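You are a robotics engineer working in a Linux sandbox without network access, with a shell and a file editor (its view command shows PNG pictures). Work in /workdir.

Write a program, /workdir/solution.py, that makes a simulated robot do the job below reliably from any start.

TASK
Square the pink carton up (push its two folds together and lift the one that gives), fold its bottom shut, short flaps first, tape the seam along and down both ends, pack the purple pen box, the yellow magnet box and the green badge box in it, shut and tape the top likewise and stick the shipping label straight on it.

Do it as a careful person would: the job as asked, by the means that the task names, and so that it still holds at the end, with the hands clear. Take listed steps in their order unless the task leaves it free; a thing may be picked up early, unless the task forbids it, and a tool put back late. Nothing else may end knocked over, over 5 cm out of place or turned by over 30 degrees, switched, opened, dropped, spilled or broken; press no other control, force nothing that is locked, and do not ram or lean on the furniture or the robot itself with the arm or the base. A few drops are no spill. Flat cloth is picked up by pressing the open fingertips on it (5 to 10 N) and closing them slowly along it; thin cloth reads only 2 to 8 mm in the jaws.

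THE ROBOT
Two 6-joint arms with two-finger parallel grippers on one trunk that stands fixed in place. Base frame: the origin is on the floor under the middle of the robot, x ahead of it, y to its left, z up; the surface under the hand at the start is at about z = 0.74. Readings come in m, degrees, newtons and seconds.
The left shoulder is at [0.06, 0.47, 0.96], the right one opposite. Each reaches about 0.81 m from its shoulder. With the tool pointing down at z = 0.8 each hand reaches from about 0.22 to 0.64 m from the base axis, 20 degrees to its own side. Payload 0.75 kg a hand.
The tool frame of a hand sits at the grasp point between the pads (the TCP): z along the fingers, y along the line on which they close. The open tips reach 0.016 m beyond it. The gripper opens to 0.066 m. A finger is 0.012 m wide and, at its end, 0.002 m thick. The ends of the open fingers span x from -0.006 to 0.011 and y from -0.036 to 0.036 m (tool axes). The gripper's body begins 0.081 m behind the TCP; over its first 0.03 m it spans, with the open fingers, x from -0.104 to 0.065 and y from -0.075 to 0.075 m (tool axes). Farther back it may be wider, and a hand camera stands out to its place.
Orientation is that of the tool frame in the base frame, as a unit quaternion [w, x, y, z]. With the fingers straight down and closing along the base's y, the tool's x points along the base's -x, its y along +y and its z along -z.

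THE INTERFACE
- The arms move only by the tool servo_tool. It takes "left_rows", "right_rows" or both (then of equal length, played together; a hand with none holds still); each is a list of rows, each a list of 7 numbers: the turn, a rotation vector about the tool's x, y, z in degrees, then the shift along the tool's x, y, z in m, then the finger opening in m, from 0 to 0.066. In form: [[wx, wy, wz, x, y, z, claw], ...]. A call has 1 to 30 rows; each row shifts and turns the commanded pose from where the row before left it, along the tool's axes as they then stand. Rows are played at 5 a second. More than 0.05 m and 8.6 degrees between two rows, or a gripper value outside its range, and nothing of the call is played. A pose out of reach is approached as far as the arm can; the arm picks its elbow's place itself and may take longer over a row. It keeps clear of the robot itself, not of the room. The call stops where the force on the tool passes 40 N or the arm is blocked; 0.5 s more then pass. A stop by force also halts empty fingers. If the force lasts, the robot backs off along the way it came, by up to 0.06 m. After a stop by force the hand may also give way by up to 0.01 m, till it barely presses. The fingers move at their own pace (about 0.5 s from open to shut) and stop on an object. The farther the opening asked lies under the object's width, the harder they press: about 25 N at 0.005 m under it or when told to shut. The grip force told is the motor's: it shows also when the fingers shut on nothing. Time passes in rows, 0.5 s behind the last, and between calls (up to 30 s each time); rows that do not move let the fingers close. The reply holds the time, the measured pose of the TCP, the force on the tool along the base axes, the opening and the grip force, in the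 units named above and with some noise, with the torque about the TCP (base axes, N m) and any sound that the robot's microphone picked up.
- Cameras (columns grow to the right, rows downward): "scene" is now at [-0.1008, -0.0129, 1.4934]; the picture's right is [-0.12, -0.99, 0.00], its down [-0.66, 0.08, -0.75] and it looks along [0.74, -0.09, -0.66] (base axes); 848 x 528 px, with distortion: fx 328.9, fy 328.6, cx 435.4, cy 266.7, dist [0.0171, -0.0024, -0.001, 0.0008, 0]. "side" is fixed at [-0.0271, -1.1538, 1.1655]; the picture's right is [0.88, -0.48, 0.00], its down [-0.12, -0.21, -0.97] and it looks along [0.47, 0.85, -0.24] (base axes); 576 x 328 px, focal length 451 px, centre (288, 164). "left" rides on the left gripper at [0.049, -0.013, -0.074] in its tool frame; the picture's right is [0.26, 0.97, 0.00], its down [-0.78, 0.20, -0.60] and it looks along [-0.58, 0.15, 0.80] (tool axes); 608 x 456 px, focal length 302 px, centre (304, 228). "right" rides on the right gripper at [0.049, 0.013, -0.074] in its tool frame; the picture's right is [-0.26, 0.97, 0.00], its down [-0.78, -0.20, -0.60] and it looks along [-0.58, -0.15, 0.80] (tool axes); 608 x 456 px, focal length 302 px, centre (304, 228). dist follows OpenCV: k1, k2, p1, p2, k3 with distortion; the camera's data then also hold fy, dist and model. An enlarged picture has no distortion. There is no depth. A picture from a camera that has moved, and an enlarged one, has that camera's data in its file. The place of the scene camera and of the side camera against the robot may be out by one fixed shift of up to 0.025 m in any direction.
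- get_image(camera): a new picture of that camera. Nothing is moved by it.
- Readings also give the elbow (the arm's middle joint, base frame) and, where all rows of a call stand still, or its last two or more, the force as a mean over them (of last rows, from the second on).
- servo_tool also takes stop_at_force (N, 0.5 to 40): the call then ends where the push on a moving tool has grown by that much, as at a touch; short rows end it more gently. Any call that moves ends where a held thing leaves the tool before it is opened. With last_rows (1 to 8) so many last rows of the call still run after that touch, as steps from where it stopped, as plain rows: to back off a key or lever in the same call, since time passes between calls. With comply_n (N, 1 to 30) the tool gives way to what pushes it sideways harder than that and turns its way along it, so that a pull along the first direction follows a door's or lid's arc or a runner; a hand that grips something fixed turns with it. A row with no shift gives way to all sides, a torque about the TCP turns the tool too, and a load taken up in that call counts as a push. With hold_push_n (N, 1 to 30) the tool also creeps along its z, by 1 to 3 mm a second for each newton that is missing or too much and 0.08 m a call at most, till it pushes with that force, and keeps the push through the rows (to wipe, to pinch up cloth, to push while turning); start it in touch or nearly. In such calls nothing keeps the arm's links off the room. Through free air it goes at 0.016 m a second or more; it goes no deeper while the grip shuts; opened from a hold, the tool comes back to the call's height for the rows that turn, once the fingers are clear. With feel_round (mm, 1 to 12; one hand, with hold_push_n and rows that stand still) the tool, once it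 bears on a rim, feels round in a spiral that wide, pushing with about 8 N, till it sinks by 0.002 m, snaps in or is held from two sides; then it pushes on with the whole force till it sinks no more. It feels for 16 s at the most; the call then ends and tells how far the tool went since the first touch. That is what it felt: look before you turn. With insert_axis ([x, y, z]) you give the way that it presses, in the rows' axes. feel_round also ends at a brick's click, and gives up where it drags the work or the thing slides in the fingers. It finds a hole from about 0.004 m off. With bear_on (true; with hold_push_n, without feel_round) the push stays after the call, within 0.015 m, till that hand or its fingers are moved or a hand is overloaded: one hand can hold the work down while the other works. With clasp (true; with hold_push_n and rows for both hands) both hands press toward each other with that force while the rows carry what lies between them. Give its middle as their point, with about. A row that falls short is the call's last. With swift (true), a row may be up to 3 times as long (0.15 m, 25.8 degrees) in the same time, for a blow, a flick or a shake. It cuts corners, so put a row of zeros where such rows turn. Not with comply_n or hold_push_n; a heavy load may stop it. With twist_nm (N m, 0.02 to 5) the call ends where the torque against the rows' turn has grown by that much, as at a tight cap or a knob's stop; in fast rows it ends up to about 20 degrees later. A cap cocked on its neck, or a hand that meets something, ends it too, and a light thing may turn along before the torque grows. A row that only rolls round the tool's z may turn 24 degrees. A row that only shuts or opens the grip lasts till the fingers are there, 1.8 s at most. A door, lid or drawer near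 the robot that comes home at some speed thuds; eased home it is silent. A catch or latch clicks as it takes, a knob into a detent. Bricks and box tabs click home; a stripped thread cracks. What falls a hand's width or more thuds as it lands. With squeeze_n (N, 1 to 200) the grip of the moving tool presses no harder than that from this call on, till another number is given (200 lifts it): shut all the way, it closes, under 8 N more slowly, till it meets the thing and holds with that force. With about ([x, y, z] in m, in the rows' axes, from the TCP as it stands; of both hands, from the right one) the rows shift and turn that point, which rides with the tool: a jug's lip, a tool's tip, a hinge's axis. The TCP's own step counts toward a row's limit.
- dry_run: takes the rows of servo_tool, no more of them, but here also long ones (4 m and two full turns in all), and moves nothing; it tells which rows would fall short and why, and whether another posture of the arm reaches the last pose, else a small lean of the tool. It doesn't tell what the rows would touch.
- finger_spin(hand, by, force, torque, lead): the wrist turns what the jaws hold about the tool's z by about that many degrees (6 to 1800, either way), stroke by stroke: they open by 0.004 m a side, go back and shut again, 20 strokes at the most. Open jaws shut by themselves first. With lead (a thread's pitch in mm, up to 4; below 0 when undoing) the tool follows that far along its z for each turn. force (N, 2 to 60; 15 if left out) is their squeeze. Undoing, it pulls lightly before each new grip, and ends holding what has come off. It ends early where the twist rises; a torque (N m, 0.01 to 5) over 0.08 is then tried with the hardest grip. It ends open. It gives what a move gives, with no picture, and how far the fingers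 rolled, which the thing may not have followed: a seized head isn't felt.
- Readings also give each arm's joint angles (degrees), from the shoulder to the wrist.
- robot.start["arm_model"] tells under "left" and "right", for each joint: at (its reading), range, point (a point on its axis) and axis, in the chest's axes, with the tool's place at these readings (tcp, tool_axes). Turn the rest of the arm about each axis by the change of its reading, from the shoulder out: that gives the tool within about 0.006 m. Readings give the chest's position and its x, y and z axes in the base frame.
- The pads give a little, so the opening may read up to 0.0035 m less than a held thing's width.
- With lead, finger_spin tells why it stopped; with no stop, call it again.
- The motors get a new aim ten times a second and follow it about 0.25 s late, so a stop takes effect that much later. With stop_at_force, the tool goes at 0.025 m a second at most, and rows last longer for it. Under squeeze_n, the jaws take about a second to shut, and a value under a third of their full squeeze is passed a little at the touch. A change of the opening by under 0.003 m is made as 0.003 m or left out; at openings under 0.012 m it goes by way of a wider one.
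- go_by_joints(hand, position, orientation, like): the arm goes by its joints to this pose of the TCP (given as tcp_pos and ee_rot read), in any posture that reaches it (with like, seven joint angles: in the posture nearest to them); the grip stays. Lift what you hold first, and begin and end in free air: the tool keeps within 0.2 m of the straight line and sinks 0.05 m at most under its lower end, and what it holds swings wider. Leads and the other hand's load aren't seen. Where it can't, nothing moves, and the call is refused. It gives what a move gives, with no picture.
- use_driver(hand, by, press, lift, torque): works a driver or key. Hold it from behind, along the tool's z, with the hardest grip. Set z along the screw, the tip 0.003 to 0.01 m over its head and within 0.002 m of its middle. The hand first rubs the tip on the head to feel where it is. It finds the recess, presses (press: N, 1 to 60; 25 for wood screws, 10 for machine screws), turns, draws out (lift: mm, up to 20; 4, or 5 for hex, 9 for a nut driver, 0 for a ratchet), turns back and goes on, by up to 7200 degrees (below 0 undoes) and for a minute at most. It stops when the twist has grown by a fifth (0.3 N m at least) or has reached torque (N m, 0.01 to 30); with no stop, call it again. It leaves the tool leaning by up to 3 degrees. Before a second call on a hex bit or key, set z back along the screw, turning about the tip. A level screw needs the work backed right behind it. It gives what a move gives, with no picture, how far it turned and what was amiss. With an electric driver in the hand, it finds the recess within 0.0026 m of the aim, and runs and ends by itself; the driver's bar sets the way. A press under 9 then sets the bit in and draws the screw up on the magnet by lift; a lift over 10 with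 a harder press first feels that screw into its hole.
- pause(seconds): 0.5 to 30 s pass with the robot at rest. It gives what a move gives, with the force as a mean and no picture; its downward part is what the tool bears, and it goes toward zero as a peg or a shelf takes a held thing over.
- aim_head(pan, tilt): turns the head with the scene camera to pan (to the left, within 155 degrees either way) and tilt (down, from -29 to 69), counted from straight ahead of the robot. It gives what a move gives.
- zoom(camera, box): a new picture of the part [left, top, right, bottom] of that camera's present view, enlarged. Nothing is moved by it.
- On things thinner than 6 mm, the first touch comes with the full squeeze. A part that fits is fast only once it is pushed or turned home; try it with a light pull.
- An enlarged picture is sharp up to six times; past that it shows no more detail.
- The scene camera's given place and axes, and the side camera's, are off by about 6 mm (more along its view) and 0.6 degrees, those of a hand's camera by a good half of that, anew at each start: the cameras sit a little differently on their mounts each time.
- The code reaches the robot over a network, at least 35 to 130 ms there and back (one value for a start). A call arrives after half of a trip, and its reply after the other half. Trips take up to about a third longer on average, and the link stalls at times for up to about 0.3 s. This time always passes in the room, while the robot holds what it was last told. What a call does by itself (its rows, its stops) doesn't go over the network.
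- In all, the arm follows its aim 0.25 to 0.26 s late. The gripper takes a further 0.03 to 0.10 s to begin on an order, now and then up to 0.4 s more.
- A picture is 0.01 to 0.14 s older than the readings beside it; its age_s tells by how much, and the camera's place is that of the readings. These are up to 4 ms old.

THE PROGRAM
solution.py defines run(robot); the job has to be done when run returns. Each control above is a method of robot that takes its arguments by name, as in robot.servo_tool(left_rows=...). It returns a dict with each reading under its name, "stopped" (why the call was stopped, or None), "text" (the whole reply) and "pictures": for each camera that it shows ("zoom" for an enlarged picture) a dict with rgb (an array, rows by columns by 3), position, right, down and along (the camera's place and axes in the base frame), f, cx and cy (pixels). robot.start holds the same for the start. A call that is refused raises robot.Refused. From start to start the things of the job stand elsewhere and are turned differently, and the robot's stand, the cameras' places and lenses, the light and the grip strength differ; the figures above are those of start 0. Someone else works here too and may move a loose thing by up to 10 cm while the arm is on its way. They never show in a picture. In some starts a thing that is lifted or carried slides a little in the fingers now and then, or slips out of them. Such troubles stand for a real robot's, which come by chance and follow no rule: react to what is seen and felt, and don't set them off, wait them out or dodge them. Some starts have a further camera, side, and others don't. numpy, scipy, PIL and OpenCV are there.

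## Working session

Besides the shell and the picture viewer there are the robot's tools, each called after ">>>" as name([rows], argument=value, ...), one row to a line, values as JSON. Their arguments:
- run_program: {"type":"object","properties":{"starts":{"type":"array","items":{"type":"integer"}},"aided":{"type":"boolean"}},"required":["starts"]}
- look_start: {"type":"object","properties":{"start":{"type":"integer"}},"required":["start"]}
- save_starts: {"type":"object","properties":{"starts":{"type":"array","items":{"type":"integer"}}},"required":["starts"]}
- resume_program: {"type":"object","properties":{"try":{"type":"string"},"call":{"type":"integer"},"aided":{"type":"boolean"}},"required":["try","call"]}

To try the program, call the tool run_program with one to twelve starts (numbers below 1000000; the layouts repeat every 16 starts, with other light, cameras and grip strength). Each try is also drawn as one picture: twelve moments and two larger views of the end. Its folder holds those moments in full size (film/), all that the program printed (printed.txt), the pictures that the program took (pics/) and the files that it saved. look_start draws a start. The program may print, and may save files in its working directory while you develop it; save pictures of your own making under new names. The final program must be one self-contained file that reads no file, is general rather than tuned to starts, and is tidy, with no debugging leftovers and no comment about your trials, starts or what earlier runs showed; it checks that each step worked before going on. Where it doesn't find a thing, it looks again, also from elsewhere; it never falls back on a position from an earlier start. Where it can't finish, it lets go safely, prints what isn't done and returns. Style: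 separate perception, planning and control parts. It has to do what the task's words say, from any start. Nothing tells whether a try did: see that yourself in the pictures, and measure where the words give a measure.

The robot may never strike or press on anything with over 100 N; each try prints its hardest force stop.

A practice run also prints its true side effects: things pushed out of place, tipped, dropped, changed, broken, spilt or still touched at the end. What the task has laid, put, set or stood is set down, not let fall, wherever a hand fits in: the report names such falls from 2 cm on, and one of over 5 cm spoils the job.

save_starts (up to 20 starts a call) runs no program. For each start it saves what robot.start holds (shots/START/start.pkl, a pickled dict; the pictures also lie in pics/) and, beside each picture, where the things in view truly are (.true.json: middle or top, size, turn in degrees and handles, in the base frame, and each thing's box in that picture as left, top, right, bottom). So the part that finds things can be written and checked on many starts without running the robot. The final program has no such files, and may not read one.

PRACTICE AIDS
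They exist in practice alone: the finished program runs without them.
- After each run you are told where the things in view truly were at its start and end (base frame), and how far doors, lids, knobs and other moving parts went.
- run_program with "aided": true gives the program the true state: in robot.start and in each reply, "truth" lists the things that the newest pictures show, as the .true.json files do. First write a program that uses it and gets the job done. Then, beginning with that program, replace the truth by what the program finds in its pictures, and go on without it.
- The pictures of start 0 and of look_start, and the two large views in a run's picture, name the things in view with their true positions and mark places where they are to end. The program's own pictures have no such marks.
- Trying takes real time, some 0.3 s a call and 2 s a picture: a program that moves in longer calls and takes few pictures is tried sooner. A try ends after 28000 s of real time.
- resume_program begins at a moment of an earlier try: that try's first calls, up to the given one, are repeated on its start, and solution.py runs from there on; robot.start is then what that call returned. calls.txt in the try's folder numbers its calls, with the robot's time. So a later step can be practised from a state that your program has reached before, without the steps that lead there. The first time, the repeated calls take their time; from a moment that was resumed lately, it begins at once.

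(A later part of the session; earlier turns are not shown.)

```bash
cd /workdir; cat dev/vision.py
```

```text
from plan import *

from scipy.ndimage import binary_fill_holes
from scipy.optimize import least_squares

# -------------------------------------------------------------- perception

POINT = np.array([0.003, 0, TIP])    # the middle of the shut fingers' ends, in the tool's axes
COLOURS = {'pink': (350, 21, 0.17), 'purple': (269, 24, 0.22), 'yellow': (48, 9, 0.3), 'green': (116, 30, 0.22),
           'orange': (28, 10, 0.5), 'teal': (183, 16, 0.33)}    # hue, its spread, least saturation


class Screen(np.ndarray):
    """The corners of a solid that hides those before it in a list."""


class View:
    """A picture with its colours balanced, and the camera that took it."""

    def __init__(self, picture, white, correction=np.zeros(6), decoys=()):
        self.position = picture['position'] + correction[:3]
        self.axes = turned(correction[3:]) @ np.array([picture['right'], picture['down'], picture['along']])
        self.f, self.centre = picture['f'], np.array([picture['cx'], picture['cy']])
        self.rgb = cv2.GaussianBlur(picture['rgb'].astype(np.float32), (0, 0), 1.0) / np.float32(white)
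        hue, saturation, self.value = cv2.split(cv2.cvtColor(self.rgb, cv2.COLOR_RGB2HSV))
        self.masks = {name: (np.abs(wrap(hue - middle)) < spread) & (saturation > least) & (saturation * self.value > 0.06)
                      for name, (middle, spread, least) in COLOURS.items()}
        self.coloured = np.any(list(self.masks.values()), axis=0)
        self.dark = (self.value < 0.45) & ~self.coloured
        self.plain = ~self.coloured & ~self.dark
        self.masks['pink'] &= self.cover(decoys) == 0

    def project(self, points):
        local = (np.asarray(points) - self.position) @ self.axes.T
        return self.centre + self.f * local[..., :2] / np.maximum(local[..., 2:], 0.02)

    def on_level(self, pixels, z):
        """Where the pixels' rays meet the height z."""
        rays = np.c_[(np.asarray(pixels) - self.centre) / self.f, np.ones(len(pixels))] @ self.axes
        return self.position + rays * (z - self.position[2]) / np.minimum(rays[:, 2:], -1e-3)

    def pixel_size(self, point):
        return (point - self.position) @ self.axes[2] / self.f

    def cover(self, solids):
        """The pixels that convex solids take up."""
        canvas = np.zeros(self.value.shape, np.uint8)
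        for points in solids:
            cv2.fillConvexPoly(canvas, cv2.convexHull(np.int32(self.project(points) * 16)), int(not isinstance(points, Screen)), shift=4)
        return canvas

    def layer(self, colour, behind=False):
        """Where a colour is seen, and where it would be: the plain background, or that behind, shows round it."""
        _, parts, statistics, _ = cv2.connectedComponentsWithStats(np.uint8(self.masks[colour]))
        areas = np.r_[0, statistics[1:, cv2.CC_STAT_AREA]]
        mask = (areas > areas.max() / 12)[parts]
        tape = self.masks['orange'] & (colour == 'pink')
        enclosed = binary_fill_holes(cv2.morphologyEx(np.uint8(mask | tape), cv2.MORPH_CLOSE, np.ones((9, 9))))
        return mask, mask | (self.plain | behind) & ~enclosed


def blobs(mask, least=30):
    """The outlines of a mask's parts, the largest first."""
    outlines = cv2.findContours(np.uint8(mask), cv2.RETR_EXTERNAL, cv2.CHAIN_APPROX_NONE)[0]
    return sorted((o[:, 0] for o in outlines if cv2.contourArea(o) > least), key=cv2.contourArea, reverse=True)


def filled_in(outline, shape):
    return cv2.fillConvexPoly(np.zeros(shape, np.uint8), cv2.convexHull(outline), 1) > 0


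def rectangle(points):
    """The smallest rectangle round points on one level, with u along its longer side, and its sides."""
    middle, sides, angle = cv2.minAreaRect(np.float32(points[:, :2]))
    return Place(np.r_[middle, points[0, 2]], wrap(angle + 90 * (sides[1] > sides[0]), 180)), sorted(sides, reverse=True)


def fit(view, layers, model, guess, spread, grains):
    """Make the outlines of model(values), a list of solids for each layer, match the picture, from coarse to fine.

    Gives the values, and the share of the model's visible area that does not match.
    """
    guess, spread = np.array(guess, float), np.array(spread, float)
    corners = np.vstack(sum(model(guess), []))
    size, pixels = view.pixel_size(corners.mean(0)), view.project(corners)
    low = np.maximum(pixels.min(0) - 0.05 / size, 0).astype(int)
    high = np.maximum(pixels.max(0) + 0.05 / size, low + 1).astype(int)
    window = np.s_[low[1]:high[1], low[0]:high[0]]
    seen, known = (np.float32([layer[k][window] for layer in layers]) for k in (0, 1))
    if min(seen.shape[1:]) * size < 0.04:
        return guess, 1.0

    def drawn(x):
        return np.float32([view.cover(solids)[window] for solids in model(guess + x * spread)]) * known

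    def residuals(x, grain):
        scale = min(1, size / grain)
        small = [cv2.GaussianBlur(cv2.resize(image, None, fx=scale, fy=scale, interpolation=cv2.INTER_AREA), (0, 0), 1)
                 for image in drawn(x) - seen]
        return np.r_[np.ravel(small) * 0.25 * (grain / 0.002) ** 1.2, x]

    x = np.zeros(len(guess))
    reach = [np.abs(view.project(np.vstack(sum(model(guess + step), []))) - pixels).max() * size for step in np.diag(spread / 10)]
    for grain in grains:
        steps = np.diag(np.minimum(0.05 * grain / np.maximum(reach, 1e-6), 1))
        now = residuals(x, grain)
        for _ in range(8):
            slopes = np.array([(residuals(x + step, grain) - residuals(x - step, grain)) / (2 * step.sum()) for step in steps])
            change = -np.linalg.solve(slopes @ slopes.T, slopes @ now)
            trials = [(x + change * share, residuals(x + change * share, grain)) for share in (0.4, 1, 2)]
            best, after = min(trials, key=lambda trial: trial[1] @ trial[1])
            if after @ after > 0.998 * (now @ now):
                break
            x, now = best, after
    model_area = drawn(x)
    return guess + x * spread, np.abs(model_area - seen).sum() / max(model_area.sum(), 1)


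# the things' shapes as lists of convex solids

def block(middle, axes, size):
    return np.array([middle + axes @ (np.multiply([x, y, z], size) / 2) for x in (-1, 1) for y in (-1, 1) for z in (-1, 1)])


def drum(middle, axes, radius, length):
    return np.array([middle + axes @ (along(angle) * radius + Z * z) for angle in range(0, 360, 15) for z in (-length / 2, length / 2)])


def carton_solids(eye, middle, u, v, shear, flaps, others):
    """A tube and its flaps' faces toward the eye: those at one end stand at the given angles, the others all alike."""
    across, axis, body, faces = u * cosd(shear) + v * sind(shear), np.cross(u, v), [], []
    normal = np.cross(across, axis)
    walls = {'left': (across * WIDTH, v, u, LENGTH, LONG_HINGE), 'right': (-across * WIDTH, -v, u, LENGTH, LONG_HINGE),
             'far': (u * LENGTH, normal, across, WIDTH, SHORT_HINGE), 'near': (-u * LENGTH, -normal, across, WIDTH, SHORT_HINGE)}
    for name, (offset, out, side, length, hinge) in walls.items():
        for end, angle in ((axis, flaps.get(name, 0)), (-axis, others)):
            crease, outside = middle + (offset + out * CARD) / 2 + end * hinge, out * cosd(angle) + end * sind(angle)
            body += [crease + (out * CARD + side * length * s) / 2 for s in (-1, 1)]
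            start = crease + outside * np.sign((eye - crease) @ outside) * CARD / 2
            faces.append(np.array([start + side * s * (length - CARD) / 2 + (end * cosd(angle) - out * sind(angle)) * r
                                   for s in (-1, 1) for r in (-CARD / 2, FLAP)]))
    return [np.array(body)] + faces


def gun_solids(roller, axes):
    """The orange parts, roll and tape, and the teal ones, hub and handle."""
    roll = roller + axes @ GUN_ROLL
    web = np.vstack([drum(roller, axes, ROLLER, 0.048), block(roll + axes @ [-0.009, -0.051, 0], axes, np.array([0, 0, 0.048]))])
    return [[drum(roll, axes, 0.054, 0.048), web],
            [drum(roll, axes, 0.036, 0.05), block(roller + axes @ GUN_HANDLE, axes, np.array([0.12, 0.024, 0.036]))]]


# finding things in a view

def find_fingertips(view, p, R):
    """The pixel of the shut fingers' point, by the match of their dark wedge; None if it does not stand out."""
    def wedge(length):
        return [[p + R @ [POINT[0] + x * (0.006 + 0.2 * back), y * (0.0012 + 0.33 * back), TIP - back]
                 for back in (0, length) for x in (-1, 1) for y in (-1, 1)]]

    tip = view.project(p + R @ POINT)
    size = view.pixel_size(p)
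    inside, band = view.cover(wedge(0.014)), int(0.012 / size) | 1
    outside = cv2.dilate(inside, cv2.getStructuringElement(cv2.MORPH_ELLIPSE, (band, band))) > view.cover(wedge(0.04))
    if not inside.any():
        return None
    x, y, w, h = cv2.boundingRect(np.uint8(outside) | inside)
    template = np.float32(inside / inside.sum() - outside / outside.sum())[y:y + h, x:x + w]
    scores = cv2.matchTemplate(np.clip((0.85 - view.value) / 0.3, 0, 1) * ~view.coloured, template, cv2.TM_CCORR)
    rows, columns = np.indices(scores.shape)
    _, best, _, at = cv2.minMaxLoc(scores * (np.hypot(columns - x, rows - y) * size < 0.08))
    return tip + at - [x, y] if best > 0.68 else None


def calibration(sightings):
    """The camera's shift and turn, and each arm's joint offsets, that bring the fingertips onto their pixels."""
    spread = np.array([0.015] * 3 + [0.5] * 3 + [1, 0.3, 0.5, 2.5, 2, 0] * 2)

    def split(x):
        camera, *offsets = np.split(x * spread, 3)
        return camera, dict(zip(HANDS, offsets))

    def misses(x):
        camera, offsets = split(x)
        for view, hand, q, pixel in sightings:
            p, R = forward(hand, q + offsets[hand])
            local = turned(camera[3:]) @ view.axes @ (p + R @ POINT - view.position - camera[:3])
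            yield local[:2] - (pixel - view.centre) / view.f * local[2]

    while all(sum(hand == sighting[1] for sighting in sightings) >= 5 for hand in HANDS):
        x = least_squares(lambda x: np.r_[np.ravel(list(misses(x))) / 0.001, x], np.zeros(len(spread))).x
        off = np.linalg.norm(list(misses(x)), axis=1)
        if off.max() < 0.003:
            return split(x)
        sightings = sightings[:off.argmax()] + sightings[off.argmax() + 1:]
    return None


def table_white(picture):
    """The colour of the table, which stands for grey: the commonest of the light and pale ones."""
    samples = cv2.resize(np.float32(picture['rgb']), (32, 20), interpolation=cv2.INTER_AREA).reshape(-1, 3) + 1
    samples = samples[samples.max(1) > 0.45 * np.percentile(samples.max(1), 90)]
    paleness = samples.min(1) / samples.max(1)
    samples = samples[paleness > 0.85 * np.percentile(paleness, 85)]
    looks = np.log(samples) - np.log(samples).mean(1, keepdims=True) * 0.75
    alike = np.abs(looks[:, None] - looks).max(2) < 0.04
    return np.median(samples[alike[alike.sum(1).argmax()]], axis=0)


def find_decoys(view):
    """Generous outlines of whatever is pink behind the work, like drawings of the carton."""
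    outlines = [view.on_level(outline, TABLE) for outline in blobs(view.masks['pink'], 10)]
    return [1.3 * points - 0.3 * points.mean(0) for points in outlines if points[:, 0].min() > 0.68]


def find_table_edge(view):
    """How far ahead the table begins."""
    xs = np.arange(0.2, 0.45, 0.002)
    pixels = np.float32(view.project([[[x, y, TABLE] for x in xs] for y in np.linspace(-0.45, 0.4, 40)]))
    grey = cv2.remap(np.float32(view.plain & (view.value > 0.88)), pixels, None, cv2.INTER_NEAREST).mean(0)
    return xs[np.argmax(grey > grey.max() / 2)] if grey.max() > 0.25 else None


def on_table(view, mask, z, depth=0.82):
    """The mask's parts, largest first, as points on a level; those beyond the work's part of the table are left out."""
    for outline in blobs(cv2.morphologyEx(np.uint8(mask), cv2.MORPH_CLOSE, np.ones((3, 3)))):
        points = view.on_level(outline, z)
        if 0.22 < points[:, 0].mean() < depth and abs(points[:, 1].mean()) < 0.75:
            yield outline, points


def find_box(view, name):
    """A box's place and its size as it lies, on its bottom or on a side."""
    length, width, height = BOXES[name]
    pixels = [outline for outline, _ in on_table(view, view.masks[name], TABLE + height / 2)]
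    if not pixels:
        return None
    near = [p for p in pixels if np.linalg.norm(p.mean(0) - pixels[0].mean(0)) * view.pixel_size(X / 2 + Z * TABLE) < length]
    whole = filled_in(np.vstack(near), view.value.shape)
    first = rectangle(view.on_level(np.vstack(near), TABLE + height / 2))[0]
    layers, results = [(whole, whole | view.plain)], []
    for k, size in enumerate(([length, width, height], [length, height, width], [width, height, length])):
        for turn in (0, 45, 90, 135) if length < 0.1 else (0,):
            (x, y, yaw), misfit = fit(view, layers, lambda v: [[block([v[0], v[1], TABLE + size[2] / 2], rot(Z, v[2]), size)]],
                                      [*first.middle[:2], first.yaw + turn], [0.02, 0.02, 40], (0.003, 0.001))
            results.append((misfit + 0.03 * (k > 0), Place(np.array([x, y, TABLE + size[2] / 2]), wrap(yaw, 180), size)))
        if min(misfit for misfit, _ in results) < 0.07:
            break
    misfit, box = min(results, key=lambda result: result[0])
    return box if misfit < 0.25 else None


def find_label(view, ground, z):
    """The bright label that lies level at the height z, within the outline of a mask."""
    for outline, points in on_table(view, ground, z):
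        within = filled_in(outline, view.value.shape)
        paper = cv2.morphologyEx(np.uint8(within & view.plain & (view.value > 0.8)), cv2.MORPH_CLOSE, np.ones((5, 5)))
        for inner, points in on_table(view, cv2.morphologyEx(paper, cv2.MORPH_OPEN, np.ones((7, 7))), z):
            first, sides = rectangle(points)
            if abs(sides[0] - LABEL[0]) < 0.025 and abs(sides[1] - LABEL[1]) < 0.03:
                (x, y, yaw), misfit = fit(view, [(cv2.fillPoly(np.zeros_like(paper), [inner], 1), within)],
                                          lambda v: [[block([v[0], v[1], z], rot(Z, v[2]), [*LABEL, 0])]],
                                          [*first.middle[:2], first.yaw], [0.02, 0.02, 20], (0.003, 0.001))
                if misfit < 0.15:
                    return Place(np.array([x, y, z]), wrap(yaw, 180))
    return None


def find_fed_label(view):
    feeder = cv2.morphologyEx(np.uint8((view.value < 0.62) & ~view.coloured), cv2.MORPH_OPEN, np.ones((3, 3)))
    return find_label(view, feeder, TABLE + FEEDER[2])


def find_lying_gun(view):
    """The roller and the axes of the gun: on its side plate as a rule, but after a fall on any of its sides."""
    level, layers = TABLE + GUN_LEVEL, [view.layer('orange'), view.layer('teal')]
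    handle = next((points.mean(0) for _, points in on_table(view, view.masks['teal'], level, 0.95)), None)
    rolls = [points.mean(0) for _, points in on_table(view, view.masks['orange'], level, 0.95) if min(rectangle(points)[1]) > 0.04]
    if handle is None or not rolls:
        return None
    roll = min(rolls, key=lambda roll: np.linalg.norm(roll - handle))

    def matched(rise, turn, yaw):
        resting = rot(Y, -rise) @ rot(X, turn)
        height = TABLE + 0.004 * cosd(turn) ** 2 - np.vstack(sum(gun_solids(np.zeros(3), resting), []))[:, 2].min()

        def pose(v):
            axes = rot(Z, v[2]) @ resting
            return np.r_[v[:2] - (axes @ GUN_ROLL)[:2], height], axes

        def solids(v):
            roller, axes = pose(v)
            plate = (roller + GUN_PLATE @ axes.T).view(Screen)
            return [layer + [plate] * int((view.position - plate[0]) @ axes[:, 2] < 0) for layer in gun_solids(roller, axes)]

        values, misfit = fit(view, layers, solids, [*roll[:2], yaw], [0.03, 0.03, 15], (0.012, 0.005, 0.0015))
        return misfit, pose(values)

    results = []
    for more in (0, 25, -25, 180):
        for rise, turn in GUN_RESTS:
            if not any(misfit < 0.25 for misfit, _ in results):
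                results.append(matched(rise, turn, heading(roll - handle) - 12 * cosd(turn) + more))
    print('   gun misfit', [round(float(r[0]), 2) for r in results][-6:], np.round(min(results, key=lambda r: r[0])[1][0], 3), np.round(min(results, key=lambda r: r[0])[1][1][2], 1))  # dev
    misfit, gun = min(results, key=lambda result: result[0])
    return gun if misfit < 0.42 else None


def find_held_gun(view, carton, hold, p, R, push):
    """How the gun sits in a tool at p, R: it may have slid, and swung round the line on which the fingers close."""
    def solids(v):
        return gun_solids(*held_gun(hold.moved(*v), p, R, push))
    (orange, known), teal = (view.layer(colour, view.masks['pink']) for colour in ('orange', 'teal'))
    clear = view.cover([block(carton.at(z=LID - 0.03), rot(Z, carton.yaw), [LENGTH + 0.02, 0.064, 0.06])]) == 0
    match = partial(fit, view, [(orange & clear, known & clear), teal], solids, grains=(0.012, 0.005, 0.002))
    values, misfit = match([0, 0, 0.06], [0.002, 8, 0.03])
    if misfit > 0.4:
        values, misfit = min((match([0, swing, 0.03], [0.02, 15, 0.03]) for swing in (0, -25, 25)), key=lambda result: result[1])
    print('   held', np.round(values * [1000, 1, 1000]), round(misfit, 2))  # dev
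    aside, swing, out = values
    return hold.moved(aside, swing, out - GUN_CREEP if out > 0.026 else 0) if misfit < 0.7 else None


def pink_middle(view, z):
    return next((points.mean(0) for outline, points in on_table(view, view.masks['pink'], z) if max(rectangle(points)[1]) > 0.15), None)


def match_tube(view, middle, yaw, opening, doubt=30):
    """The misfit of a carton that lies on a long wall, its place, and how far it has opened."""
    def place(v):
        return Place(np.array([v[0], v[1], TABLE + CARD + WIDTH / 2 * sind(v[3])]), v[2])
    values, misfit = fit(view, [view.layer('pink')], lambda v: [carton_solids(view.position, place(v).middle, place(v).u, Z, v[3], {}, 0)],
                         [*middle[:2], yaw, opening], [0.05, 0.05, 20, doubt], (0.015, 0.006, 0.002))
    return misfit, place(values), values[3]


def find_tube(view):
    middle, results = pink_middle(view, TABLE + 0.06), []
    if middle is None:
        return None
    for yaw, opening in ((-90, 85), (-90, 15), (-65, 10), (-90, 45), (-65, 85), (-115, 85), (-115, 10), (-40, 85)):
        results.append(match_tube(view, middle, yaw, opening))
        if results[-1][0] < 0.025:
            break
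    print('   tube', [(round(float(r[0]), 3), round(r[2])) for r in results])  # dev
    best = min(results, key=lambda result: result[0])
    return best if best[0] < 0.12 else None


def find_carton(view, guess, flaps):
    """The misfit of a carton that stands as high as guess, its place, and the angles of its upper flaps."""
    height, layers, results = guess.middle[2], [view.layer('pink')], []
    spread = [0.03, 0.03, 15, 3 if height > UPRIGHT else 0.3, 12, 12, 12, 12]

    def solids(v):
        carton = Place(np.array([v[0], v[1], height]), v[2])
        return [carton_solids(view.position, carton.middle, carton.u, carton.a, v[3], dict(zip(flaps, v[4:])), 0 if height > UPRIGHT else 90)]

    middle = pink_middle(view, height)
    if middle is None:
        return None
    for start, turn in [(guess.middle, 0)] + [(middle, turn) for turn in (0, 30, -30, 60, -60, 90)]:
        values, misfit = fit(view, layers, solids, [*start[:2], wrap(guess.yaw + turn + 45, 180) - 45, 90, *flaps.values()], spread, (0.012, 0.005))
        for k in range(4, 8):
            for angle in (-20, 0, 30, 55) + (90,) * (k > 5):
                trial, less = fit(view, layers, solids, np.r_[values[:k], angle, values[k + 1:]], spread, ())
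                if less < misfit - 0.005:
                    values, misfit = trial, less
        results.append(fit(view, layers, solids, values, spread, (0.005, 0.002)))
        if results[-1][1] < 0.08:
            break
    values, misfit = min(results, key=lambda result: result[1])
    print('   carton', [round(float(r[1]), 3) for r in results], np.round(values[:2] * 1000), np.round(values[2:]))  # dev
    carton = Place(np.r_[values[:2], height], values[2], (LENGTH + 2 * CARD, WIDTH + 2 * CARD))
    return (misfit, carton, dict(zip(flaps, np.minimum(values[4:], 95)))) if misfit < 0.12 else None


def find_standing(view, guess, flaps):
    """The place of a carton that stands on its flaps; False if it is lying."""
    standing = find_carton(view, guess, flaps)
    lying = None if standing and standing[0] < 0.03 else find_tube(view)
    if standing and (not lying or standing[0] < lying[0]):
        return standing[1]
    return False if lying else None


def find_packed(view, carton, name):
    """True if the box shows in the carton's mouth; else its place on the table."""
    mouth = view.cover([block(carton.at(z=LID + FLAP / 2), rot(Z, carton.yaw), [LENGTH, WIDTH, FLAP])]) > 0
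    inside, area = view.masks[name] & mouth, view.pixel_size(carton.middle) ** 2
    if cv2.morphologyEx(np.uint8(inside), cv2.MORPH_OPEN, np.ones((3, 3))).sum() * area > max(4e-5, view.masks[name].sum() * area / 2):
        return True
    return find_box(view, name)


def taped(view, carton, spots, half):
    """The share of the spots (u, z) that tape crosses within half of the seam's line; it is much less blue than the card."""
    points = [[carton.at(u, a, LID + z) for a in np.arange(-half, half + 0.001, 0.004)] for u, z in spots]
    red, green, blue = cv2.remap(view.rgb, np.float32(view.project(points)), None, cv2.INTER_LINEAR).T
    print('   tape', ''.join('%x' % min(n, 15) for n in (green - blue > 0.13 * red).sum(0)))  # dev
    return np.mean((green - blue > 0.13 * red).sum(0) >= 7)


def seam_tape(view, carton):
    return taped(view, carton, [(u, 0) for u in np.arange(-0.11, 0.111, 0.004)], 0.018)


def end_is_taped(view, carton, end):
    """Whether the tape runs down the far (1) or the near (-1) end."""
    taped(view, carton, [(end * (LENGTH / 2 + CARD), -down) for down in np.arange(0, 0.1, 0.005)], 0.044)  # dev
    return taped(view, carton, [(end * (LENGTH / 2 + CARD), -down) for down in np.arange(0.014, 0.036, 0.002)], 0.044) > 0.75


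class Eyes:
    """Finds things with the head's camera and, where that fails, from elsewhere."""

    WHOLE = (np.array([0.48, -0.08, TABLE]), 0.38)
    OPEN_FLAPS = {'left': -15, 'right': -15, 'near': 0, 'far': 0}

    def __init__(self, arms):
        self.arms, self.correction, self.decoys, self.pan = arms, np.zeros(6), [], None

    def turn_head(self, pan):
        if pan != self.pan:
            self.arms.call('aim_head', pan=pan, tilt=50)
            self.pan, self.overview = pan, self.arms.call('get_image', camera='scene')['pictures']['scene']

    def zoom(self, point, half):
        """A picture that reaches half above and below a point."""
        whole = View(self.overview, 255, self.correction)
        size = np.array(whole.value.shape[::-1])
        reach = size * min(half / whole.pixel_size(point) / size[1], 0.49)
        middle = np.clip(whole.project(point), reach, size - reach)
        return self.arms.call('zoom', camera='scene', box=np.int32([middle - reach, middle + reach]).ravel().tolist())['pictures']['zoom']

    def view(self, point, half, pan=0):
        self.turn_head(pan)
        return View(self.zoom(point, half), self.white, self.correction, self.decoys)

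    def hand_view(self, hand):
        arm = self.arms[hand]
        picture, (p, R) = self.arms.call('get_image', camera=hand)['pictures'][hand], forward(hand, arm.q - arm.offset)
        placed = {key: arm.R @ R.T @ picture[key] for key in ('right', 'down', 'along')}
        return View({**picture, **placed, 'position': arm.p + arm.R @ R.T @ (picture['position'] - p)}, table_white(picture))

    def views(self, point, half):
        yield self.view(point, half)
        yield from (self.view(*self.WHOLE, pan) for pan in (0, 20, -20))
        yield from map(self.hand_view, HANDS)

    def find(self, what, finder, point=WHOLE[0], half=WHOLE[1]):
        found = next((found for found in map(finder, self.views(point, half)) if found is not None), None)
        require(found is not None, f'the {what} is not to be seen')
        return found

    def balance(self):
        self.turn_head(0)
        self.white = table_white(self.zoom(*self.WHOLE))

    def sighting(self, hand):
        """The view and the pixel of a hand's shut fingertips, with its joints as they read."""
        arm = self.arms[hand]
        view = self.view(arm.tip, 0.11)
        pixel = find_fingertips(view, arm.p, arm.R)
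        return [] if pixel is None else [(view, hand, arm.q, pixel)]

    def boxes(self, names):
        view = self.view(*self.WHOLE)
        return {name: find_box(view, name) or self.find(f'{name} box', lambda view: find_box(view, name)) for name in names}

    def carton(self, guess, flaps):
        return self.find('carton', lambda view: find_carton(view, guess, flaps), guess.at(z=0.01), 0.22)[1:]
```

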